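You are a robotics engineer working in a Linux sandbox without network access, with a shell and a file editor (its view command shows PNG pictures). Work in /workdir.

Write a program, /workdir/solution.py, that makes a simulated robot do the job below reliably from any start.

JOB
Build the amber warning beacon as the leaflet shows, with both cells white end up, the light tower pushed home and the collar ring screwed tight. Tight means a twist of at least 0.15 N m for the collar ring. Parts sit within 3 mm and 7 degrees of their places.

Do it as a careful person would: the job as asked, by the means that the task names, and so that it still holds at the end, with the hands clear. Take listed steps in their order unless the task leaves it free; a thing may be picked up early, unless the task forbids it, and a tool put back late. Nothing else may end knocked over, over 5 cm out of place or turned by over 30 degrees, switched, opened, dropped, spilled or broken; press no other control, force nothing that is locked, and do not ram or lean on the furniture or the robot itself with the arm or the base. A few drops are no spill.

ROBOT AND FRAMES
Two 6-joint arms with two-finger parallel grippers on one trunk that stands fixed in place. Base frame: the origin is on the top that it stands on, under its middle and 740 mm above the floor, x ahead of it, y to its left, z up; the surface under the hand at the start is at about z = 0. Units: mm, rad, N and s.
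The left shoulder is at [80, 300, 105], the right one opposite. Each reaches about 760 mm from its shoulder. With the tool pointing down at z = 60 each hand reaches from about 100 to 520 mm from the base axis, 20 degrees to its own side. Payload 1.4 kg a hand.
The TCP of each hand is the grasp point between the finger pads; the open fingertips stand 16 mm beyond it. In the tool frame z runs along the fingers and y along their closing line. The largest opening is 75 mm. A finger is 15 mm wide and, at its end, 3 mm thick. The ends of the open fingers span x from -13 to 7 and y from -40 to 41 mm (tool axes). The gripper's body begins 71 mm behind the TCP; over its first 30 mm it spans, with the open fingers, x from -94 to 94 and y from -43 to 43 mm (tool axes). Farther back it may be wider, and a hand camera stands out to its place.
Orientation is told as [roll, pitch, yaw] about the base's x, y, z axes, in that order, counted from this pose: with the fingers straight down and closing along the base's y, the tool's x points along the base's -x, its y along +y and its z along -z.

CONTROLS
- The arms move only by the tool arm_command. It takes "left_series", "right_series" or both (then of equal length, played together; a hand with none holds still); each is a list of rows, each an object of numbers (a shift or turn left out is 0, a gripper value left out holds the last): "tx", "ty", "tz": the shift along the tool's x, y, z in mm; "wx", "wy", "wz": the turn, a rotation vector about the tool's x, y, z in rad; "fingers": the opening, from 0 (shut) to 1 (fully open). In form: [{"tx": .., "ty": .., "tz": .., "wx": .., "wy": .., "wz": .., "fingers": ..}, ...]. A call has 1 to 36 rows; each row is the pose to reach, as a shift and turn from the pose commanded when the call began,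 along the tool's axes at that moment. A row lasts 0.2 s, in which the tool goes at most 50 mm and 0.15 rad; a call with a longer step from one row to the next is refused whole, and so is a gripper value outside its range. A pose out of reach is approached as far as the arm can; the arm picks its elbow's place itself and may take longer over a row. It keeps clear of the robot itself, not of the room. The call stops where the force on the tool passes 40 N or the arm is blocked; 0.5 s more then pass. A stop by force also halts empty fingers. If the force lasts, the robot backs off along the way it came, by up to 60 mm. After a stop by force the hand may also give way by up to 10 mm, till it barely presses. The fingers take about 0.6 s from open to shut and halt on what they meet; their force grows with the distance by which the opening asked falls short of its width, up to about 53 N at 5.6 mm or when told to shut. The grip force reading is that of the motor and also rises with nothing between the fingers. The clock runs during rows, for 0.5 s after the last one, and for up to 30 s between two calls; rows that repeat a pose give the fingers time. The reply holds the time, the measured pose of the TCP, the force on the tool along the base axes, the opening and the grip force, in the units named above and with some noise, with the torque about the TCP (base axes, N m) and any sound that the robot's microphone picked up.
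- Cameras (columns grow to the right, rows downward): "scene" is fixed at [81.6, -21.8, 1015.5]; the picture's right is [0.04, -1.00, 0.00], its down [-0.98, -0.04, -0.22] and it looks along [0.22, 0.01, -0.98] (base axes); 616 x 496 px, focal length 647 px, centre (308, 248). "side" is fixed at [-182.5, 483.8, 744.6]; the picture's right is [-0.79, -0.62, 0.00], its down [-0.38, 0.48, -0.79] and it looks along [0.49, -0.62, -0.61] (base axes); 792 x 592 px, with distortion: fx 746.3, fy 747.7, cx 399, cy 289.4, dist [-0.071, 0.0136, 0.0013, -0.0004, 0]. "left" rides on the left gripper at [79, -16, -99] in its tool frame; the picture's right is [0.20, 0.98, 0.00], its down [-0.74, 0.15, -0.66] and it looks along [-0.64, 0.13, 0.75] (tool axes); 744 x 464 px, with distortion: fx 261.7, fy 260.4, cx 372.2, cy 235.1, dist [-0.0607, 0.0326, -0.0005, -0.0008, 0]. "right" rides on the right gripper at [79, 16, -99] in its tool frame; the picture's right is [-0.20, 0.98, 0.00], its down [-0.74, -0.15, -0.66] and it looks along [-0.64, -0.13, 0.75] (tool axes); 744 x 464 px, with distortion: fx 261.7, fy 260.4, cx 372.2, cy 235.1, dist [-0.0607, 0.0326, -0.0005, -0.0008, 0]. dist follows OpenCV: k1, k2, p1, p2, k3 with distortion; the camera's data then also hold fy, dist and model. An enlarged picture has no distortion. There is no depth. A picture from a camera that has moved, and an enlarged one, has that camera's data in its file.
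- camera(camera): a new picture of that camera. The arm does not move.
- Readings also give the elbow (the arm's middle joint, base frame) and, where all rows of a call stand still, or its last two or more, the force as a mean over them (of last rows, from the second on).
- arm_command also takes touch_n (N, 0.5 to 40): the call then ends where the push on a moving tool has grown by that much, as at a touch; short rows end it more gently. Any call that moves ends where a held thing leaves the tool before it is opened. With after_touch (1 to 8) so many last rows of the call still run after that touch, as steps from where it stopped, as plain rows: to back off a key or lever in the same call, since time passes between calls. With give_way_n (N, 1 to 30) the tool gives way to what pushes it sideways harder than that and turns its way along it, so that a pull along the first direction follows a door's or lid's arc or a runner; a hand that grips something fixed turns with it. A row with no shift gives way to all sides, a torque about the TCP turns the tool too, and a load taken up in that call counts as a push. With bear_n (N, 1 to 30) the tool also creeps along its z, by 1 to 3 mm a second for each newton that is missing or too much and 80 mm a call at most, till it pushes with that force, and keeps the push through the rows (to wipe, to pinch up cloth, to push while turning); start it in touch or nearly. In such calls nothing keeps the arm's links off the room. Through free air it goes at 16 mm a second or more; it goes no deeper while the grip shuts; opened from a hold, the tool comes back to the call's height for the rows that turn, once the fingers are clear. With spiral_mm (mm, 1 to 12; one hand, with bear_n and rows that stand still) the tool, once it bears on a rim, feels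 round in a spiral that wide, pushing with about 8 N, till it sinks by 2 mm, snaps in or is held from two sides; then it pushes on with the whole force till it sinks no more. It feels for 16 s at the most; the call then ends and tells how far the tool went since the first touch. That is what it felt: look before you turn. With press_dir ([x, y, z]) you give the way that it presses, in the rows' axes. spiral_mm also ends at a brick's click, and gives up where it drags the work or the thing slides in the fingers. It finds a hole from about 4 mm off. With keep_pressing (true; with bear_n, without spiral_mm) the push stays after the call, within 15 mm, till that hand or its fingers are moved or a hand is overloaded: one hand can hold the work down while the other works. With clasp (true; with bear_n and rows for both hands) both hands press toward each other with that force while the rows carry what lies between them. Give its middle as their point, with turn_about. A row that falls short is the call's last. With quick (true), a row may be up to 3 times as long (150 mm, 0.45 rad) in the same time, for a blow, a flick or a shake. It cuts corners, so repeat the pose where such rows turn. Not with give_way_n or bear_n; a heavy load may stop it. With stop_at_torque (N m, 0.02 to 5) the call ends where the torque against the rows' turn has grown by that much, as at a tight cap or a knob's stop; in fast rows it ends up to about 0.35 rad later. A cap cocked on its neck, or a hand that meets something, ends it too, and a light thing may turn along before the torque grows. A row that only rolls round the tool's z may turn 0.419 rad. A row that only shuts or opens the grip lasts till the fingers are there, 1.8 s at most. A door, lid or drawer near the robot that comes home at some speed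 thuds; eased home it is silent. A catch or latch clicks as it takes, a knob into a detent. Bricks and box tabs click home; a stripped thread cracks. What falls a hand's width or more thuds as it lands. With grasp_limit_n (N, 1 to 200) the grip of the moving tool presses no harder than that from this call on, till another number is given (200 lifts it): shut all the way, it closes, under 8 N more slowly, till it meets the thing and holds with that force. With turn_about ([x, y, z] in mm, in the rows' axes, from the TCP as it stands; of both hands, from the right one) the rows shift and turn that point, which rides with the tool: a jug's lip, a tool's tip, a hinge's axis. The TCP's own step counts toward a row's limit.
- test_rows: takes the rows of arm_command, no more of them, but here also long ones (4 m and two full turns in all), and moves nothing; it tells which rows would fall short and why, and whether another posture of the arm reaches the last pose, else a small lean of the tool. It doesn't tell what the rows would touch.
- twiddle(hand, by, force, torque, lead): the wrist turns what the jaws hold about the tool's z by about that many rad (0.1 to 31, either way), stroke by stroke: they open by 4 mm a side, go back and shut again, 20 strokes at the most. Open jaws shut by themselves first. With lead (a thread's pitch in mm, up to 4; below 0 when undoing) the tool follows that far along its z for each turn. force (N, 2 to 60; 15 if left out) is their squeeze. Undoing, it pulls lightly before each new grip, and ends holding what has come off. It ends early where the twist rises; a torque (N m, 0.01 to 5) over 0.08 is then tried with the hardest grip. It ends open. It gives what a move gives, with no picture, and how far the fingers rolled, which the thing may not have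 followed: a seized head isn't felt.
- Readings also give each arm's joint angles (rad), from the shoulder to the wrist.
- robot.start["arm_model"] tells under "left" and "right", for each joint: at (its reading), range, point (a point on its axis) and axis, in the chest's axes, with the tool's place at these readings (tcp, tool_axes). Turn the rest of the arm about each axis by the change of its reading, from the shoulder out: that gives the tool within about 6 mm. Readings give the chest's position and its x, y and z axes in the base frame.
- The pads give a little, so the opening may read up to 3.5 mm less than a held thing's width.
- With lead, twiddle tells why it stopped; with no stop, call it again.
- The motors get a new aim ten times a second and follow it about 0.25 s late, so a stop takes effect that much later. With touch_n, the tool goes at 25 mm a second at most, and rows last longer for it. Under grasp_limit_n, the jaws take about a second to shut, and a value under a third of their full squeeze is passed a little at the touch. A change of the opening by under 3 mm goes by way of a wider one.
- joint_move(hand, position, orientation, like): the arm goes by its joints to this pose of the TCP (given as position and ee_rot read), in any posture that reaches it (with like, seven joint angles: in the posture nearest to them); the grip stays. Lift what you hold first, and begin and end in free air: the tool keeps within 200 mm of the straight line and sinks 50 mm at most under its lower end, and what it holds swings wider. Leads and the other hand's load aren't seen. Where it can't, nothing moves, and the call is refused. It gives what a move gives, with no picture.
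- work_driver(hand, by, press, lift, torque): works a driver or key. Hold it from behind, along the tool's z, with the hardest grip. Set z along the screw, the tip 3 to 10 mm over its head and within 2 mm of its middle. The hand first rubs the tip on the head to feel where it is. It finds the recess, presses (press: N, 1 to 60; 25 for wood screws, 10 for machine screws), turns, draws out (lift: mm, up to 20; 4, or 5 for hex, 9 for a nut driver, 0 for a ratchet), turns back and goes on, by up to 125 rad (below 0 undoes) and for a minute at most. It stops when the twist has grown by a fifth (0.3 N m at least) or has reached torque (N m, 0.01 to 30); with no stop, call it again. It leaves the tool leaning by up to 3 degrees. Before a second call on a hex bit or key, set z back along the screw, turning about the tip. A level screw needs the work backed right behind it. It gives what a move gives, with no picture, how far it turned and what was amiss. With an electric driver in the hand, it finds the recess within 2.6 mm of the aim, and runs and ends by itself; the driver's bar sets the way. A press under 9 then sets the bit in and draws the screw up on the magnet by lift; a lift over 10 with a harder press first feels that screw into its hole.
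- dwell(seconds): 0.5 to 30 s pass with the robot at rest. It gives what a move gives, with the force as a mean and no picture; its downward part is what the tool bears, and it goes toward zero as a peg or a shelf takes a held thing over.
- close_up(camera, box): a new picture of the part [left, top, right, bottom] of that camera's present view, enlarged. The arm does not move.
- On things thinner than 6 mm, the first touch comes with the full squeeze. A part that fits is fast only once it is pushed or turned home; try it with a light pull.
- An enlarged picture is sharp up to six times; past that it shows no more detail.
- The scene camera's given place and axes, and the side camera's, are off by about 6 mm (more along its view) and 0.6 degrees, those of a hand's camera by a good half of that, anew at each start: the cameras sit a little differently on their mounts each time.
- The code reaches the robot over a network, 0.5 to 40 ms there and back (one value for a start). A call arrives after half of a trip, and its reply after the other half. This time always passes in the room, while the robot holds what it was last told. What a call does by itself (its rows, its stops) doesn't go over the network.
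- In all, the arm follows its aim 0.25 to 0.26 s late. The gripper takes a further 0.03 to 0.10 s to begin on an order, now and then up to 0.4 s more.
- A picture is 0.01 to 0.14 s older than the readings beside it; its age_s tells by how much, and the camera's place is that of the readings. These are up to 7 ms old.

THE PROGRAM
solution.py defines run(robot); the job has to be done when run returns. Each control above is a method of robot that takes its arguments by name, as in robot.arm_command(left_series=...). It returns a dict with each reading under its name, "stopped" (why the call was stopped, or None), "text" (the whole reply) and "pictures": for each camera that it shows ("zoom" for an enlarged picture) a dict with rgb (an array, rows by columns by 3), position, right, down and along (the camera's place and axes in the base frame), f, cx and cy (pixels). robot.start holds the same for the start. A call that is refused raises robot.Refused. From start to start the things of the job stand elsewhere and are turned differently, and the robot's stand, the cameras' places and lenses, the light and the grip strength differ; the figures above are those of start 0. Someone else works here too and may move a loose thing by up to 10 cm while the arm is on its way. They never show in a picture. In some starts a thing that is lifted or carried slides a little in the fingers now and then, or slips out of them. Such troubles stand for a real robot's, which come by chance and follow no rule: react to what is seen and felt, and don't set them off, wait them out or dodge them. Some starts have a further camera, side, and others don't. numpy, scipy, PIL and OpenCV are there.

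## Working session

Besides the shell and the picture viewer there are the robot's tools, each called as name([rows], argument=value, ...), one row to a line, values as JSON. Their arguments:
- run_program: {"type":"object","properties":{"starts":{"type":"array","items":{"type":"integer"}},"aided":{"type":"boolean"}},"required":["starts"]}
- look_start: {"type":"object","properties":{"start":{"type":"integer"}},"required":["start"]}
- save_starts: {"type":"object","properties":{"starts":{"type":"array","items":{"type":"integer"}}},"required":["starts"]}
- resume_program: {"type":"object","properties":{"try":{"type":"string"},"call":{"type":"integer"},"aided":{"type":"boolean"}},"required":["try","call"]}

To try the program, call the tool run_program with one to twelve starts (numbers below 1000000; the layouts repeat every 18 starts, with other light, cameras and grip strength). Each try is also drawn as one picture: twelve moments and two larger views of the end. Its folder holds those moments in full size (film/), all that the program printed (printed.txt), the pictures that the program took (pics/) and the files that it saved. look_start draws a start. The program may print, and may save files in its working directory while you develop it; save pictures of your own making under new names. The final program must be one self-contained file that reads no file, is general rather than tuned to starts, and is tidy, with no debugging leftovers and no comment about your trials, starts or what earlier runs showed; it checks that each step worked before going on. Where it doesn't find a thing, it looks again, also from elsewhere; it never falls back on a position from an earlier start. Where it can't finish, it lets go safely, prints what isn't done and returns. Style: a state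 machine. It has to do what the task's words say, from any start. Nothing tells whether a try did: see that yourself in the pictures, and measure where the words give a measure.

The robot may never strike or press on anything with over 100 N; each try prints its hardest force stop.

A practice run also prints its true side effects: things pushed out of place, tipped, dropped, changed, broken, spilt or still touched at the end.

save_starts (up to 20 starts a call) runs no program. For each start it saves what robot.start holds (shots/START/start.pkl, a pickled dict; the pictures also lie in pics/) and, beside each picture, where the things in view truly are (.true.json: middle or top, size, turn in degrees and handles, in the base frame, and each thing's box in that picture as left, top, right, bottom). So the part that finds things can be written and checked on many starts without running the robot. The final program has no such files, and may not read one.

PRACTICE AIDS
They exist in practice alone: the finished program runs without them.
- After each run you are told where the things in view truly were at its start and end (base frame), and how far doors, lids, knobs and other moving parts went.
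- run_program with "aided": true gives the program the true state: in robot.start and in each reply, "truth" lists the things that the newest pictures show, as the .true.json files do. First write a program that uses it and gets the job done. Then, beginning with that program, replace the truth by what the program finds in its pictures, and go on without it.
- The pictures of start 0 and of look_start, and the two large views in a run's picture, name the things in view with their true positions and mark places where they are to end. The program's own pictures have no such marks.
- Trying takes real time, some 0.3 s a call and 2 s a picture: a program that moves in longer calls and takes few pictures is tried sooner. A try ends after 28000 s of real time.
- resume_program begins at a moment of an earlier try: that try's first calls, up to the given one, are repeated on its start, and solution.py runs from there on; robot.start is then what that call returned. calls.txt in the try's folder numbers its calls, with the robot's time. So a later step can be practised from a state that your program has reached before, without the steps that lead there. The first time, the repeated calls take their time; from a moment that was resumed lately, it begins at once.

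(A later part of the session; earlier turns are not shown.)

```bash
cd /workdir && ls && wc -l src/* && cat build.sh
```

```text
__pycache__
build.sh
exp
kin.py
lg.sh
mont.py
pics
runs
sh.sh
shots
show_truth.py
sm.sh
solution.py
src
src_v033
src_v035
src_v036
src_v040
start0
    29 src/00_head.py
    73 src/05_geom.py
   165 src/10_shapes.py
    97 src/12_parts.py
   176 src/20_vision.py
   328 src/30_arm.py
    83 src/35_calib.py
   200 src/40_world.py
   240 src/45_survey.py
   286 src/50_plan.py
   464 src/60_skills.py
   256 src/70_job.py
  2397 total
#!/bin/bash
# build.sh [dev file]: concatenates src into solution.py; a dev file is appended for practice runs
cd /workdir
cat src/[0-9]*.py | python -c "import sys;print(sys.stdin.read().rstrip())" > solution.py
for f in "$@"; do echo >> solution.py; echo >> solution.py; cat "$f" >> solution.py; done
python -m py_compile solution.py && wc -l solution.py
```

```bash
cd /workdir && cat src/70_job.py && cat exp/dev.py
```

```text
# ---------------------------------------------------------------- the job

EASY, PATIENCE, STAMINA = 2.8, 6, 30


class Job:
    """The state machine. Each state is a method that gives the next one; `decide` picks the step that is due."""

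    def __init__(self, robot):
        self.hands = Hands(Link(robot))
        self.world, self.planner, self.base = self.hands.world, self.hands.planner, self.hands.base
        self.survey = Survey(self.hands.link, self.world)
        self.screwing = Screwing(self.hands, self.world.arms[0])
        self.sited = self.tight = False
        self.placed, self.setback, self.tries = None, None, 0
        self.visits, self.setbacks, self.stagings = (collections.Counter() for _ in range(3))

    def run(self):
        state = self.begin
        while state is not None:
            stage = len(self.waiting), state.__name__
            self.visits[stage] += 1
            if self.setbacks[stage] >= PATIENCE or (self.visits[stage] > STAMINA and state != self.decide):
                state = self.finish
            try:
                state = state()
            except Setback as setback:
                print(f"{state.__name__}: {setback}")
                self.setback, state = setback, self.recover
                self.setbacks[stage] += 1

    @property
    def waiting(self):
        """The parts that are still to be fitted, in the leaflet's order."""
        return [part for part in self.world.parts if part.kind in SEAT_HEIGHTS and not part.fitted]

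    @property
    def due(self):
        """The part whose turn it is; of the two cells, one that is at hand."""
        alike = [part for part in self.waiting if part.kind == self.waiting[0].kind]
        return min(alike, key=lambda part: (part.lost, part.parent is None), default=None)

    @property
    def holding(self):
        return next((arm for arm in self.world.arms if arm.held), None)

    def begin(self):
        for arm in self.world.arms:
            arm.find_fingers()
        self.survey.locate()
        self.world.park()
        return self.decide

    def decide(self):
        due, arm = self.due, self.holding
        if arm and not self.base.lost:
            return self.fit if arm.held is due and self.tries < 2 and not self.base.rough else self.set_aside
        if not arm and any(part.rough and not part.lost for part in self.world.parts):
            return self.measure
        if self.base.lost or (due and due.lost):
            return self.search
        if self.placed:
            return self.check
        if due is None:
            return self.finish if self.tight else self.screw
        if not self.sited:
            return self.site
        return self.unseat if due.on_boss else self.fetch

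    def search(self):
        self.survey.locate()
        for part in (self.base, self.due):
            if part and part.lost:
                self.survey.refuted.clear()
                raise Setback(f"the {part.kind} is nowhere to be seen")
        return self.decide

    def measure(self):
        """Looks from close by at one of the things that have only been seen from afar."""
        hand = self.world.arms[0].pose[:3, 3]
        part = min((part for part in self.world.parts if part.rough and not part.lost),
                   key=lambda part: (part is not self.base, norm(part.middle - hand)))
        try:
            self.hands.inspect(part)
        except Missing:
            self.survey.refuted.append((part.kind, part.middle))
            raise
        if part.on_boss:
            self.survey.find_holder(part)
        return self.decide

    def site(self):
        """Sets the base where the hand can fit every part and turn the collar."""
        plan = None if self.world.part("tower").fitted else self.planner.site([p for p in self.waiting if not p.lost])
        if plan is None or self.carry_out(plan, self.base):
            self.sited = True
        return self.decide

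    def unseat(self):
        """Moves the seal ring off its boss, to where it can be taken by its wall."""
        part = self.due
        plan = self.planner.unseating(part)
        if plan is None:
            self.sited = False
            raise Setback(f"no way to take the {part.kind} off its boss")
        if plan.arm.calibrated:
            self.hands.unseat(plan.arm, part, plan.grasp, plan.spot)
        else:
            self.hands.calibrate(plan.arm, part)
        return self.decide

    def fetch(self):
        """Takes the part that is due; if it cannot go to its seat as it lies, it is laid down better first."""
        part = self.due
        cost, plan = self.planner.direct(part)
        if cost > EASY and (plan is None or self.stagings[part] < 1):
            plan = self.planner.staged(part) or plan
        if plan is None or self.stagings[part] > PATIENCE:
            self.sited = False
            raise Setback(f"no way to take the {part.kind} to its place")
        if self.carry_out(plan, part) and plan.spot is not None:
            self.stagings[part] += 1
        return self.decide

    def carry_out(self, plan, part):
        """Takes a part as planned, and lays it down if the plan says so. An arm is calibrated before its first use."""
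        if not plan.arm.calibrated:
            self.hands.calibrate(plan.arm, part)
            return False
        self.tries = 0
        self.survey.refuted.clear()
        self.hands.pick(plan.arm, part, plan.grasp)
        if plan.spot is not None:
            self.hands.put_down(plan.arm, plan.spot)
        return True

    def set_aside(self):
        arm = self.holding
        self.sited &= arm.held is not self.base
        self.hands.put_down(arm, self.planner.aside(arm, arm.held))
        return self.decide

    def fit(self):
        hands, arm = self.hands, self.holding
        part = arm.held
        self.tries += 1
        cost, part.seat, release = self.planner.best_seat(arm, part, inverse(part.local), arm.opening, gap=0.4)
        if cost == np.inf:
            return self.set_aside
        hands.insert(arm, part, release)
        home = part.kind != "tower" or hands.plug(arm, part)
        if part.kind == "collar":
            hands.set_on_thread(arm, part)
        hands.release(arm, HANDLING[part.kind].clear)
        part.ride(self.base, self.base.pose @ part.seat)
        self.placed = part
        hands.withdraw(arm)
        return self.check if home and part.kind != "seal" else self.settle

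    def settle(self):
        """Presses the tower home, or centres the seal ring so that it drops onto its shoulder."""
        self.tries += 1
        if self.placed.kind == "tower":
            self.hands.press_on(self.world.arms[0], self.placed)
        else:
            self.hands.centre_seal(self.world.arms[0])
        return self.check

    def check(self):
        """Looks whether the part that was put in sits in its place. If it does not, the tower and the seal ring are
        settled again; any other part is taken again as it is."""
        part = self.placed
        base, pose = self.hands.inspect(self.base, part)
        error = twist_to(base @ part.seat, pose)
        part.fitted = norm(error[:2]) < 2.8 and -4 < error[2] < 2.2 and norm(error[3:5]) < 7 * DEG
        if part.kind in ("tower", "seal") and not part.fitted and self.tries < PATIENCE:
            return self.settle
        self.placed = None
        if not part.fitted:
            part.local = inverse(base) @ pose
            raise Setback(f"the {part.kind} does not sit in its place")
        self.world.shunned.clear()
        return self.decide

    def screw(self):
        if not self.screwing.run_down():
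            if self.screwing.turned > 10 * np.pi:
                raise Setback("the collar does not take the thread")
            self.screwing.height()
            return self.decide
        if self.screwing.height() > COLLAR_HOME + 2.5:
            self.screwing.back_off()
            raise Setback("the collar binds before it is home")
        return self.tighten

    def tighten(self):
        twist = self.screwing.tighten()
        self.tight = twist > TIGHT and abs(self.screwing.height() - COLLAR_HOME) < 2.5
        if twist > 2 * SNUG and not self.tight:
            raise Setback("the collar is not tight yet")
        return self.decide

    def recover(self):
        """Takes stock after a setback: what has left the hand, what has gone missing; then the hand is drawn clear."""
        arm, missing, self.setback = self.holding, getattr(self.setback, "part", None), None
        self.world.shunned += [(arm, arm.joints) for arm in self.world.arms]
        if arm and not self.hands.holds(arm):
            self.dropped(arm, arm.held)
        elif missing and not carried_by(missing, self.world.arms):
            self.miss(missing)
        for arm in self.world.arms:
            self.hands.withdraw(arm)
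        return self.decide

    def dropped(self, arm, part):
        """A part has left the hand. It is looked for in its seat if it was over that, or else on the table below."""
        self.hands.release(arm, HANDLING[part.kind].width + 4 - arm.opening)
        if part.seat is not None and norm(part.middle - self.base.middle) < 20:
            part.ride(self.base, self.base.pose @ part.seat)
            self.placed = part
        else:
            part.rest(posed(part.shape, POSTURES[part.kind][0], part.middle, yaw_of(part.pose)), ROUGH)
            self.sited &= part is not self.base

    def miss(self, part):
        """A part was not seen where it should be. First it is given a closer look, then it is searched for."""
        if part.fitted:
            part.fitted, self.placed = False, part
            return
        lost = part.rough or part.parent is not None
        part.rest(part.pose, ROUGH)
        part.lost = lost
        self.sited &= part is not self.base
        self.placed = None if part is self.placed else self.placed

    def finish(self):
        """Lays down what is still held, takes the hands away, and tells how the job stands."""
        for step in (self.set_aside, self.recover, self.set_aside, self.recover, self.retreat):
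            try:
                if self.holding or step == self.retreat:
                    step()
            except Setback as setback:
                print(setback)
        undone = [f"fitting the {part.kind}" for part in self.waiting] + ["tightening the collar"] * (not self.tight)
        print("Not done: " + ", ".join(undone) if undone else "The beacon is built.")

    def retreat(self):
        for arm in self.world.arms:
            self.hands.withdraw(arm)
        arm = self.world.arms[0]
        self.world.travel(arm, max((arm.lookout(*lookout) for lookout in LOOKOUTS),
                                   key=lambda q: self.world.room(arm, q, FULL_OPENING)))


def run(robot):
    Job(robot).run()
# ---- practice hooks
import os, pickle, time, sys, traceback
from PIL import Image
np.set_printoptions(precision=2, suppress=True, linewidth=220)
LOG = open('log.txt', 'w'); DEV = dict(n=0, calls=0, t=0.0, views=[], link=None, rec=[])
os.makedirs('my', exist_ok=True)
class TooLong(Exception): pass
def log(*a): print('[%d %.0fs]' % (DEV['calls'], DEV['t']), *a, file=LOG, flush=True)
def tw(t): return '%s %s' % (np.asarray(t[:3]).round(2), (np.asarray(t[3:]) / DEG).round(1))
def ps(p): return '%s yaw %.1f tilt %.1f' % (p[:3, 3].round(1), yaw_of(p) / DEG, tilt_of(p) / DEG)
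class Counting:
    def __init__(s, robot): s.robot = robot; s.start = robot.start; s.Refused = robot.Refused
    def __getattr__(s, name):
        f = getattr(s.robot, name)
        def call(**k):
            r = f(**k); DEV['calls'] += 1; DEV['t'] = r.get('time_s', DEV['t'])
            if DEV['t'] > 1500: raise TooLong()
            if 'truth' in r: DEV['truth'] = r['truth']
            if name not in ('camera', 'close_up'):
                side = k.get('hand') or ('left' if 'left_series' in k else 'right')
                extra = {a: b for a, b in k.items() if not a.endswith('series')}
                txt = [l for l in r['text'].split('\n') if l and not l.startswith(('left_', 'right_', 'chest', 'time_s', 'truth', 'head pan')) and 'joints allow' not in l]
                log('  ', name[:3], side[0], len(k.get(side + '_series', [])), extra or '', 'F', r[side + '_force'], 'T', r[side + '_torque'], 'w', r[side + '_width'], r[side + '_gripper_force'], r['stopped'] or '', ' | '.join(txt)[:400])
            return r
        return call
def overlay(view, items, text):
    im = (255 * (view.rgb / 255) ** 0.7).astype(np.uint8).copy()
    for shape, pose, screens in items:
        view.screens = screens; t = Trace(view, shape, pose)
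        if not len(t.chosen): continue
        sc = view.scale(pose[:3, 3]); g, s = find_edges(view, t, max(.3 * sc, 2))
        for p, gg, ss in zip(t.pixels, g, s):
            ok = abs(gg) < max(.22 * sc, 1.2) and ss > .12
            cv2.circle(im, tuple(int(round(v * 16)) for v in p), 18, (0, 255, 0) if ok else (255, 0, 255), -1, cv2.LINE_AA, 4)
    cv2.putText(im, text, (4, im.shape[0] - 8), 0, .5, (255, 255, 0), 1, cv2.LINE_AA)
    return im
_find = find
def find(view, shape, pose, doubt):
    r = _find(view, shape, pose, doubt); kind = next((k for k, v in SHAPES.items() if v.edges[0] is shape.edges[0]), '?')
    DEV['views'].append((view, shape, r, list(view.screens), kind, pose, doubt))
    return r
_look = Hands.look
def look(self, arm, *parts, **k):
    DEV['views'] = []; q = arm.joints; tool = arm.pose; out = _look(self, arm, *parts, **k); V = DEV['views']
    name = '%03d_%s' % (DEV['calls'], '_'.join(p.kind for p in parts)); view = V[0][0]
    Image.fromarray(overlay(view, [(v[1], v[2].pose, v[3]) for v in V], name + ' ' + ' '.join('%.2f' % v[2].quality for v in V))).save('my/%s.jpg' % name, quality=85)
    DEV['rec'].append(dict(name=name, side=arm.side, q=q, tool=tool, opening=arm.opening, camera=view.pose, focal=view.focal, centre=view.centre, held=arm.held and arm.held.kind,
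                           fits=[dict(kind=v[4], pose=v[2].pose, quality=v[2].quality, expected=v[5], doubt=v[6]) for v in V], world=[(p.kind, p.pose, p.fitted) for p in self.world.parts]))
    for v in V: log('look', v[4], 'q %.2f n %d' % (v[2].quality, v[2].count), 'moved', tw(twist_to(v[5], v[2].pose)), 'sd', np.sqrt(np.diag(v[6]))[:3].round(1), '->', ps(v[2].pose))
    return out
Hands.look = look
def wrap(cls, name, show=None):
    f = getattr(cls, name)
    def g(self, *a, **k):
        log(name.upper(), *[getattr(x, 'kind', None) or getattr(x, 'side', None) or (x if isinstance(x, (int, float, str)) else '') for x in a])
        t0 = time.process_time(); r = f(self, *a, **k)
        if show: log(name, '=>', show(self, r), 'cpu %.1f' % (time.process_time() - t0))
        return r
    setattr(cls, name, g)
def dump(obj, tag):
    class P(pickle.Pickler):
        def persistent_id(s, o):
            if o is obj.hands.link: return ('link',)
            if isinstance(o, type) and o.__name__ in globals() and globals()[o.__name__] is o: return ('cls', o.__name__)
            if isinstance(o, Shape):
                for k, v in SHAPES.items():
                    if v is o: return ('shape', k)
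    obj.saved_reply = {k: v for k, v in obj.hands.link.reply.items() if k != 'pictures'}
    keep = obj.survey.views, obj.survey.finds, obj.setback; obj.survey.views, obj.survey.finds, obj.setback = [], [], None
    with open('state_%d.pkl' % DEV['calls'], 'wb') as f: P(f).dump(obj)
    obj.survey.views, obj.survey.finds, obj.setback = keep
    log('STATE', DEV['calls'], tag)
def undump(path, link):
    class U(pickle.Unpickler):
        def persistent_load(s, i): return link if i[0] == 'link' else globals()[i[1]] if i[0] == 'cls' else SHAPES[i[1]]
    DEV['calls'] = int(path.split('_')[-1][:-4])
    return U(open(path, 'rb')).load()
def shot(link, tag, P=None, half=40, cams=('side', 'scene')):
    for cam in cams:
        pic = link.camera(cam)
        if P is not None:
            v = View(pic); u = v.project(np.array(P, float)); h = max(half * v.scale(np.array(P, float)), v.size[1] / 12); w = h * v.size[0] / v.size[1]
            pic = link.close_up(cam, [u[0] - w, u[1] - h, u[0] + w, u[1] + h])
        Image.fromarray(pic['rgb']).save('my/%03d_%s_%s.png' % (DEV['calls'], tag, cam))
for n in ('pick', 'insert', 'align', 'put_down', 'inspect', 'calibrate', 'centre_seal', 'straddle'): wrap(Hands, n)
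wrap(Hands, 'press_home', lambda s, r: r)
wrap(Arm, 'find_fingers', lambda s, r: (len(s.mount_fixes), s.mount_fixes and tw(s.mount_fixes[-1])))
wrap(Hands, 'unseat'); wrap(Planner, 'unseating', lambda s, r: showplan(r)); wrap(Hands, 'enter'); wrap(Hands, 'plug'); wrap(Hands, 'press_on')
def showplan(p): return p and (p.arm.side, np.round(p.grasp.family, 2).tolist(), 'skew %.0f' % (norm(twist_to(p.grasp.local, p.grasp.approach)[3:]) / DEG), p.release, p.spot is not None and ps(p.spot))
wrap(Planner, 'direct', lambda s, r: (round(r[0], 2), showplan(r[1]))); wrap(Planner, 'staged', lambda s, r: showplan(r)); wrap(Planner, 'site', lambda s, r: showplan(r))
wrap(Screwing, 'height', lambda s, r: '%.1f turned %.0f' % (r, s.turned / DEG)); wrap(Screwing, 'tighten', lambda s, r: r)
_turn = Screwing.turn
def turn(self, yaws, press):
    r = _turn(self, yaws, press); log('turn %.0f press %.0f lag %.3f twist %.3f z %.1f' % (yaws[-1] / DEG, press, r, self.twist(r), self.arm.pose[2, 3])); return r
Screwing.turn = turn
_scan = Survey.scan
def scan(self, camera, wide, marked, thorough):
    t0 = time.process_time(); before = self.lost(); _scan(self, camera, wide, marked, thorough)
    if before: log('scan', camera, 'cpu %.0f' % (time.process_time() - t0), 'found', [(p.kind, *p.middle[:2].round().astype(int).tolist(), max([round(float(f[0]), 2) for f in self.finds if f[1] == p.kind and norm(middle_of(p.shape, f[2]) - p.middle) < 5], default=0)) for p in before if not p.lost], 'lost', [p.kind for p in self.world.parts if p.lost])
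Survey.scan = scan
def state(name):
    f = getattr(Job, name)
    def g(self):
        if name in ('site', 'fetch', 'fit', 'screw', 'tighten', 'search', 'check', 'unseat', 'settle'): dump(self, name)
        log('==', name.upper(), self.due and self.due.kind)
        try: return f(self)
        except Setback as e: log('!! SETBACK', name, e, '|', ' < '.join('%s:%d' % (fr.name, fr.lineno) for fr in traceback.extract_tb(e.__traceback__)[::-1][:4])); raise
    g.__name__ = name; setattr(Job, name, g)
for n in ('search', 'measure', 'site', 'fetch', 'set_aside', 'fit', 'check', 'screw', 'tighten', 'recover', 'finish', 'settle', 'unseat'): state(n)
_target = Hands.target
def target(self, arm, part):
    t = _target(self, arm, part); e = twist_to(t, part.pose); ax = unit((part.pose[:3, 3] - arm.camera[:3, 3]) * [1, 1, 0])
    log('  off %s away %.2f side %.2f h %.2f' % (part.kind, e[:3] @ ax, e[:3] @ np.cross(UP, ax), e[2]), (e[3:] / DEG).round(1)); return t
Hands.target = target
RESUME = None
def run(robot):
    try:
        if RESUME:
            job = undump(RESUME, Link(Counting(robot))); job.begin = job.decide
            job.hands.link.reply = {**job.saved_reply, **job.hands.link.reply}
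        else: job = Job(Counting(robot))
        job.run()
    except Exception: log(traceback.format_exc()); print(traceback.format_exc()[-600:])
    pickle.dump(DEV['rec'], open('rec.pkl', 'wb')); log('END cpu %.0f' % time.process_time())
```

```bash
cd /workdir && ./build.sh exp/dev.py
```

```text
2523 solution.py
```

run_program(starts=[152,153,155,158,160,163])

```text
start 152: the program ran to its end; ended at 688 s after 523 calls; force stops 0; side effects: none; picture: runs/042_start152/film.png
truly, at the start (base frame, mm): beacon base middle [322.0, -202.0, 37.0], turned -96.0 degrees; blue cell middle [422.0, -50.0, 14.0], turned 58.0 degrees; blue cell middle [158.0, -158.0, 14.0], turned -119.0 degrees; round flasher board middle [138.0, -212.0, 6.0], turned 114.0 degrees; seal ring middle [285.0, -30.0, 27.0], turned 86.0 degrees; amber lens middle [330.0, -328.0, 31.0], turned -13.0 degrees; light tower middle [238.0, -151.0, 7.0], turned -151.0 degrees; collar ring middle [147.0, -47.0, 10.0], turned 50.0 degrees; flasher board middle [416.0, 264.0, 21.0], turned -90.0 degrees; flasher board middle [372.0, 264.0, 21.0], turned -90.0 degrees; red lens middle [388.0, 360.0, 22.0], turned -94.0 degrees; parts holder middle [393.0, 240.0, 10.0], turned -90.0 degrees; flasher board middle [416.0, 216.0, 21.0], turned -90.0 degrees; flasher board middle [372.0, 216.0, 21.0], turned -90.0 degrees; speaker middle [273.0, 240.0, 9.0], turned 90.0 degrees; light bar base middle [273.0, 405.0, 16.0], turned -90.0 degrees
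truly, at the end (base frame, mm): beacon base middle [261.0, -205.0, 37.0], turned 148.0 degrees; blue cell middle [269.0, -210.0, 52.0], turned 86.0 degrees; blue cell middle [253.0, -200.0, 52.0], turned -152.0 degrees; round flasher board middle [261.0, -205.0, 72.0], turned -31.0 degrees; seal ring middle [262.0, -205.0, 48.0], turned 44.0 degrees; amber lens middle [262.0, -205.0, 81.0], turned -5.0 degrees; light tower middle [262.0, -205.0, 86.0], turned 149.0 degrees; collar ring middle [261.0, -205.0, 46.0], turned -24.0 degrees; light bar base middle [273.0, 405.0, 16.0], turned -90.0 degrees; parts holder middle [327.0, -37.0, 15.0], turned -92.0 degrees; speaker middle [273.0, 240.0, 9.0], turned 90.0 degrees; red lens middle [388.0, 360.0, 22.0], turned -94.0 degrees; flasher board middle [372.0, 264.0, 21.0], turned -90.0 degrees; flasher board middle [372.0, 216.0, 21.0], turned -90.0 degrees; flasher board middle [416.0, 264.0, 21.0], turned -90.0 degrees; parts holder middle [393.0, 240.0, 10.0], turned -90.0 degrees
fetch: the right arm did not get there: it fell short
fetch: the seal is not where it was expected
unseat: the seal has not come off its boss
The beacon is built.

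start 153: the program ran to its end; ended at 569 s after 429 calls; force stops 0; side effects: none; picture: runs/042_start153/film.png
truly, at the start (base frame, mm): beacon base middle [317.0, -138.0, 37.0], turned -111.0 degrees; blue cell middle [264.0, 166.0, 14.0], turned 144.0 degrees; blue cell middle [341.0, -36.0, 14.0], turned 137.0 degrees; round flasher board middle [438.0, -81.0, 6.0], turned 163.0 degrees; seal ring middle [278.0, 51.0, 27.0], turned 86.0 degrees; amber lens middle [133.0, -66.0, 31.0], turned -124.0 degrees; light tower middle [177.0, 40.0, 7.0], turned -35.0 degrees; collar ring middle [364.0, -303.0, 10.0], turned 18.0 degrees; flasher board middle [416.0, 314.0, 21.0], turned -90.0 degrees; flasher board middle [416.0, 266.0, 21.0], turned -90.0 degrees; flasher board middle [372.0, 314.0, 21.0], turned -90.0 degrees; flasher board middle [372.0, 266.0, 21.0], turned -90.0 degrees; parts holder middle [393.0, 290.0, 10.0], turned -90.0 degrees; red lens middle [388.0, 410.0, 22.0], turned -94.0 degrees; speaker middle [273.0, 290.0, 9.0], turned 90.0 degrees; light bar base middle [273.0, 455.0, 16.0], turned -90.0 degrees
truly, at the end (base frame, mm): beacon base middle [317.0, -142.0, 37.0], turned -177.0 degrees; blue cell middle [308.0, -143.0, 52.0], turned 56.0 degrees; blue cell middle [326.0, -142.0, 52.0], turned 65.0 degrees; seal ring middle [317.0, -142.0, 48.0], turned 96.0 degrees; amber lens middle [317.0, -142.0, 81.0], turned 128.0 degrees; light tower middle [317.0, -143.0, 86.0], turned 3.0 degrees; collar ring middle [317.0, -142.0, 46.0], turned -24.0 degrees; light bar base middle [273.0, 455.0, 16.0], turned -90.0 degrees; speaker middle [273.0, 290.0, 9.0], turned 90.0 degrees; flasher board middle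 [372.0, 314.0, 21.0], turned -90.0 degrees; red lens middle [388.0, 410.0, 22.0], turned -94.0 degrees; parts holder middle [316.0, 48.0, 15.0], turned -94.0 degrees; flasher board middle [372.0, 266.0, 21.0], turned -90.0 degrees; parts holder middle [393.0, 290.0, 10.0], turned -90.0 degrees; flasher board middle [416.0, 314.0, 21.0], turned -90.0 degrees; flasher board middle [416.0, 266.0, 21.0], turned -90.0 degrees
The beacon is built.

start 155: the program ran to its end; ended at 750 s after 554 calls; force stops 0; side effects: none; picture: runs/042_start155/film.png
truly, at the start (base frame, mm): beacon base middle [189.0, 53.0, 37.0], turned -11.0 degrees; blue cell middle [436.0, 44.0, 8.0], turned -112.0 degrees; blue cell middle [233.0, -125.0, 14.0], turned -174.0 degrees; round flasher board middle [169.0, -106.0, 6.0], turned -167.0 degrees; seal ring middle [299.0, 57.0, 27.0], turned 69.0 degrees; amber lens middle [446.0, -80.0, 31.0], turned 43.0 degrees; light tower middle [349.0, -134.0, 7.0], turned -100.0 degrees; collar ring middle [340.0, -247.0, 10.0], turned -135.0 degrees; flasher board middle [416.0, 314.0, 21.0], turned -90.0 degrees; flasher board middle [372.0, 314.0, 21.0], turned -90.0 degrees; flasher board middle [416.0, 266.0, 21.0], turned -90.0 degrees; flasher board middle [372.0, 266.0, 21.0], turned -90.0 degrees; parts holder middle [393.0, 290.0, 10.0], turned -90.0 degrees; red lens middle [388.0, 410.0, 22.0], turned -94.0 degrees; speaker middle [273.0, 290.0, 9.0], turned 90.0 degrees; light bar base middle [273.0, 455.0, 16.0], turned -90.0 degrees
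truly, at the end (base frame, mm): beacon base middle [167.0, -36.0, 37.0], turned -22.0 degrees; blue cell middle [176.0, -39.0, 52.0], turned 24.0 degrees; blue cell middle [159.0, -32.0, 52.0], turned -164.0 degrees; round flasher board middle [167.0, -36.0, 72.0], turned 158.0 degrees; seal ring middle [168.0, -36.0, 48.0], turned -38.0 degrees; amber lens middle [168.0, -36.0, 81.0], turned 31.0 degrees; light tower middle [167.0, -36.0, 86.0], turned 158.0 degrees; collar ring middle [167.0, -36.0, 46.0], turned -147.0 degrees; light bar base middle [273.0, 455.0, 16.0], turned -90.0 degrees; speaker middle [273.0, 290.0, 9.0], turned 90.0 degrees; flasher board middle [372.0, 314.0, 21.0], turned -90.0 degrees; red lens middle [388.0, 410.0, 22.0], turned -94.0 degrees; flasher board middle [372.0, 266.0, 21.0], turned -90.0 degrees; parts holder middle [393.0, 290.0, 10.0], turned -90.0 degrees; flasher board middle [416.0, 314.0, 21.0], turned -90.0 degrees; flasher board middle [416.0, 266.0, 21.0], turned -90.0 degrees
fetch: the cell is not where it was expected
The beacon is built.

start 158: the program ran to its end; ended at 816 s after 535 calls; force stops 0; side effects: none; picture: runs/042_start158/film.png
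truly, at the start (base frame, mm): beacon base middle [180.0, -46.0, 37.0], turned -17.0 degrees; blue cell middle [241.0, 136.0, 14.0], turned -138.0 degrees; blue cell middle [112.0, -105.0, 14.0], turned 39.0 degrees; round flasher board middle [274.0, -252.0, 6.0], turned 29.0 degrees; seal ring middle [295.0, 59.0, 27.0], turned 86.0 degrees; amber lens middle [285.0, -97.0, 31.0], turned 45.0 degrees; light tower middle [211.0, -145.0, 7.0], turned 119.0 degrees; collar ring middle [302.0, -324.0, 10.0], turned 94.0 degrees; flasher board middle [416.0, 314.0, 21.0], turned -90.0 degrees; flasher board middle [416.0, 266.0, 21.0], turned -90.0 degrees; flasher board middle [372.0, 314.0, 21.0], turned -90.0 degrees; flasher board middle [372.0, 266.0, 21.0], turned -90.0 degrees; parts holder middle [393.0, 290.0, 10.0], turned -90.0 degrees; red lens middle [388.0, 410.0, 22.0], turned -94.0 degrees; speaker middle [273.0, 290.0, 9.0], turned 90.0 degrees; leaflet middle [528.0, -152.0, 133.0], turned -90.0 degrees
truly, at the end (base frame, mm): beacon base middle [198.0, -79.0, 37.0], turned -63.0 degrees; blue cell middle [194.0, -71.0, 52.0], turned 62.0 degrees; blue cell middle [202.0, -87.0, 52.0], turned -70.0 degrees; round flasher board middle [199.0, -79.0, 72.0], turned 118.0 degrees; seal ring middle [198.0, -79.0, 48.0], turned -75.0 degrees; amber lens middle [198.0, -79.0, 81.0], turned -36.0 degrees; light tower middle [199.0, -79.0, 86.0], turned 118.0 degrees; collar ring middle [198.0, -79.0, 46.0], turned 47.0 degrees; light bar base middle [273.0, 455.0, 16.0], turned -90.0 degrees; speaker middle [273.0, 290.0, 9.0], turned 90.0 degrees; flasher board middle [372.0, 314.0, 21.0], turned -90.0 degrees; red lens middle [388.0, 410.0, 22.0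], turned -94.0 degrees; flasher board middle [372.0, 266.0, 21.0], turned -90.0 degrees; parts holder middle [393.0, 290.0, 10.0], turned -90.0 degrees; flasher board middle [416.0, 314.0, 21.0], turned -90.0 degrees; flasher board middle [416.0, 266.0, 21.0], turned -90.0 degrees
fetch: the tower is not where it was expected
fetch: the tower is not where it was expected
fetch: the tower is not where it was expected
The beacon is built.

start 160: the program ran to its end; ended at 832 s after 646 calls; force stops 0; side effects: none; picture: runs/042_start160/film.png
truly, at the start (base frame, mm): beacon base middle [252.0, -111.0, 37.0], turned -102.0 degrees; blue cell middle [335.0, 82.0, 8.0], turned -8.0 degrees; blue cell middle [340.0, -141.0, 14.0], turned -78.0 degrees; round flasher board middle [250.0, -210.0, 6.0], turned 80.0 degrees; seal ring middle [223.0, 40.0, 27.0], turned 78.0 degrees; amber lens middle [446.0, -78.0, 31.0], turned 156.0 degrees; light tower middle [220.0, -295.0, 7.0], turned -95.0 degrees; collar ring middle [440.0, -202.0, 10.0], turned -113.0 degrees; flasher board middle [416.0, 264.0, 21.0], turned -90.0 degrees; flasher board middle [372.0, 264.0, 21.0], turned -90.0 degrees; red lens middle [388.0, 360.0, 22.0], turned -94.0 degrees; parts holder middle [393.0, 240.0, 10.0], turned -90.0 degrees; flasher board middle [416.0, 216.0, 21.0], turned -90.0 degrees; flasher board middle [372.0, 216.0, 21.0], turned -90.0 degrees; speaker middle [273.0, 240.0, 9.0], turned 90.0 degrees; light bar base middle [273.0, 405.0, 16.0], turned -90.0 degrees
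truly, at the end (base frame, mm): beacon base middle [252.0, -112.0, 37.0], turned -120.0 degrees; round flasher board middle [252.0, -112.0, 72.0], turned 60.0 degrees; amber lens middle [252.0, -112.0, 81.0], turned 157.0 degrees; light tower middle [252.0, -112.0, 86.0], turned 60.0 degrees; collar ring middle [252.0, -112.0, 46.0], turned -169.0 degrees; light bar base middle [273.0, 405.0, 16.0], turned -90.0 degrees; speaker middle [273.0, 240.0, 9.0], turned 90.0 degrees; red lens middle [388.0, 360.0, 22.0], turned -94.0 degrees; flasher board middle [372.0, 264.0, 21.0], turned -90.0 degrees; flasher board middle [372.0, 216.0, 21.0], turned -90.0 degrees; flasher board middle [416.0, 264.0, 21.0], turned -90.0 degrees; parts holder middle [393.0, 240.0, 10.0], turned -90.0 degrees; flasher board middle [416.0, 216.0, 21.0], turned -90.0 degrees; parts holder middle [260.0, 32.0, 15.0], turned -102.0 degrees; leaflet middle [617.0, 405.0, 133.0], turned -90.0 degrees; leaflet middle [616.0, -132.0, 133.0], turned -89.0 degrees
fetch: the cell is not where it was expected
measure: the cell is not where it was expected
fetch: the fingers are not round the cell
The beacon is built.

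start 163: the program ran to its end; ended at 768 s after 581 calls; force stops 0; side effects: none; picture: runs/042_start163/film.png
truly, at the start (base frame, mm): beacon base middle [350.0, -79.0, 37.0], turned -96.0 degrees; blue cell middle [337.0, 73.0, 14.0], turned 13.0 degrees; blue cell middle [76.0, -56.0, 14.0], turned 52.0 degrees; round flasher board middle [205.0, -156.0, 6.0], turned 84.0 degrees; seal ring middle [187.0, -19.0, 27.0], turned 90.0 degrees; amber lens middle [351.0, -281.0, 31.0], turned 155.0 degrees; light tower middle [138.0, -224.0, 7.0], turned 155.0 degrees; collar ring middle [196.0, -319.0, 10.0], turned -163.0 degrees; flasher board middle [316.0, 264.0, 21.0], turned -90.0 degrees; flasher board middle [316.0, 216.0, 21.0], turned -90.0 degrees; red lens middle [288.0, 360.0, 22.0], turned -94.0 degrees; parts holder middle [293.0, 240.0, 10.0], turned -90.0 degrees; leaflet middle [517.0, 405.0, 133.0], turned -90.0 degrees; flasher board middle [272.0, 264.0, 21.0], turned -90.0 degrees; flasher board middle [272.0, 216.0, 21.0], turned -90.0 degrees; leaflet middle [525.0, -171.0, 133.0], turned -91.0 degrees
truly, at the end (base frame, mm): beacon base middle [293.0, -139.0, 37.0], turned 127.0 degrees; seal ring middle [294.0, -139.0, 48.0], turned 3.0 degrees; amber lens middle [294.0, -139.0, 81.0], turned 71.0 degrees; collar ring middle [293.0, -139.0, 46.0], turned -113.0 degrees; light bar base middle [173.0, 405.0, 16.0], turned -90.0 degrees; red lens middle [288.0, 360.0, 22.0], turned -94.0 degrees; flasher board middle [272.0, 264.0, 21.0], turned -90.0 degrees; flasher board middle [316.0, 264.0, 21.0], turned -90.0 degrees; parts holder middle [293.0, 240.0, 10.0], turned -90.0 degrees; flasher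 board middle [272.0, 216.0, 21.0], turned -90.0 degrees; flasher board middle [316.0, 216.0, 21.0], turned -90.0 degrees; leaflet middle [517.0, 405.0, 133.0], turned -90.0 degrees; parts holder middle [225.0, -19.0, 15.0], turned -90.0 degrees; leaflet middle [525.0, -171.0, 133.0], turned -91.0 degrees
fetch: the board is not where it was expected
measure: the board is not where it was expected
fetch: the left arm did not get there: it fell short
fetch: the left arm did not get there: it fell short
fit: the right arm did not get there: stopped in row 9 (right hand): the held thing left the tool; the commanded pose is now the measured one
measure: the collar is not where it was expected
The beacon is built.
```

```bash
cd /workdir && cp -r src src_v042 && cat sm.sh lg.sh && ./sm.sh 042
```

```text
#!/bin/bash
# sm.sh run: setbacks and ends of all starts of a run
for d in $(ls -d runs/$1_start* | sort -t t -k3 -n); do k=${d##*start}; echo "--- $k (layout $((k%18))) $(tail -1 $d/log.txt | cut -c1-60) $(grep -o 'tighten => .\{5\}' $d/log.txt | tail -1) $(tail -1 $d/printed.txt | cut -c1-70)"; grep 'SETBACK\|Error' $d/log.txt | sed 's/!! SETBACK//; s/ < g:[0-9]*//g' | cut -c1-${2:-150} | head -${3:-8}; done
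#!/bin/bash
# lg.sh run start: the log without looks and arm calls
grep -v 'look \|  off \|FINGERS\|fingers =>\|ENTER\|  arm [rl]\|STATE\|ALIGN\|\] turn \|STRADDLE\|\] HEIGHT\|\] DIRECT\|\] PICK\|\] INSERT\|\] INSPECT\|== MEASURE' runs/$1_start$2/log.txt | cut -c1-200 | uniq | awk '{k=$0; sub(/^\[[0-9]* [0-9]*s\] /,"",k); if (!(seen[$0]++)) print}'
--- 152 (layout 8) [523 688s] END cpu 190 tighten => 0.346 The beacon is built.
[143 214s]  fetch the right arm did not get there: it fell short | sweep:776 < travel:1118 < surround:1834 < pick:1848
[224 312s]  fetch the seal is not where it was expected | pick:1852 < carry_out:2273 < fetch:2262
[256 348s]  unseat the seal has not come off its boss | unseat:1872 < unseat:2248
--- 153 (layout 9) [429 569s] END cpu 115 tighten => 0.384 The beacon is built.
--- 155 (layout 11) [554 750s] END cpu 217 tighten => 0.366 The beacon is built.
[111 179s]  fetch the cell is not where it was expected | must_see:1797 < surround:1840 < pick:1848
--- 158 (layout 14) [535 816s] END cpu 196 tighten => 0.383 The beacon is built.
[171 277s]  fetch the tower is not where it was expected | must_see:1797 < surround:1836 < pick:1848
[188 313s]  fetch the tower is not where it was expected | must_see:1797 < surround:1842 < pick:1848
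[196 343s]  fetch the tower is not where it was expected | must_see:1797 < surround:1836 < pick:1848
--- 160 (layout 16) [646 832s] END cpu 252 tighten => 0.372 The beacon is built.
[47 119s]  fetch the cell is not where it was expected | must_see:1797 < surround:1836 < pick:1848
[53 128s]  measure the cell is not where it was expected | inspect:1819 < measure:2225
[97 181s]  fetch the fingers are not round the cell | surround:1844 < pick:1848 < carry_out:2273
--- 163 (layout 1) [581 768s] END cpu 205 tighten => 0.363 The beacon is built.
[139 211s]  fetch the board is not where it was expected | must_see:1797 < surround:1836 < pick:1848
[145 230s]  measure the board is not where it was expected | inspect:1819 < measure:2225
[196 302s]  fetch the left arm did not get there: it fell short | sweep:776 < travel:1118 < surround:1834 < pick:1848
[197 304s]  fetch the left arm did not get there: it fell short | sweep:776 < travel:1118 < surround:1834 < pick:1848
[376 513s]  fit the right arm did not get there: stopped in row 9 (right hand): the held thing left the tool; the commanded pose is now the measured o
[384 523s]  measure the collar is not where it was expected | inspect:1819 < measure:2225
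```

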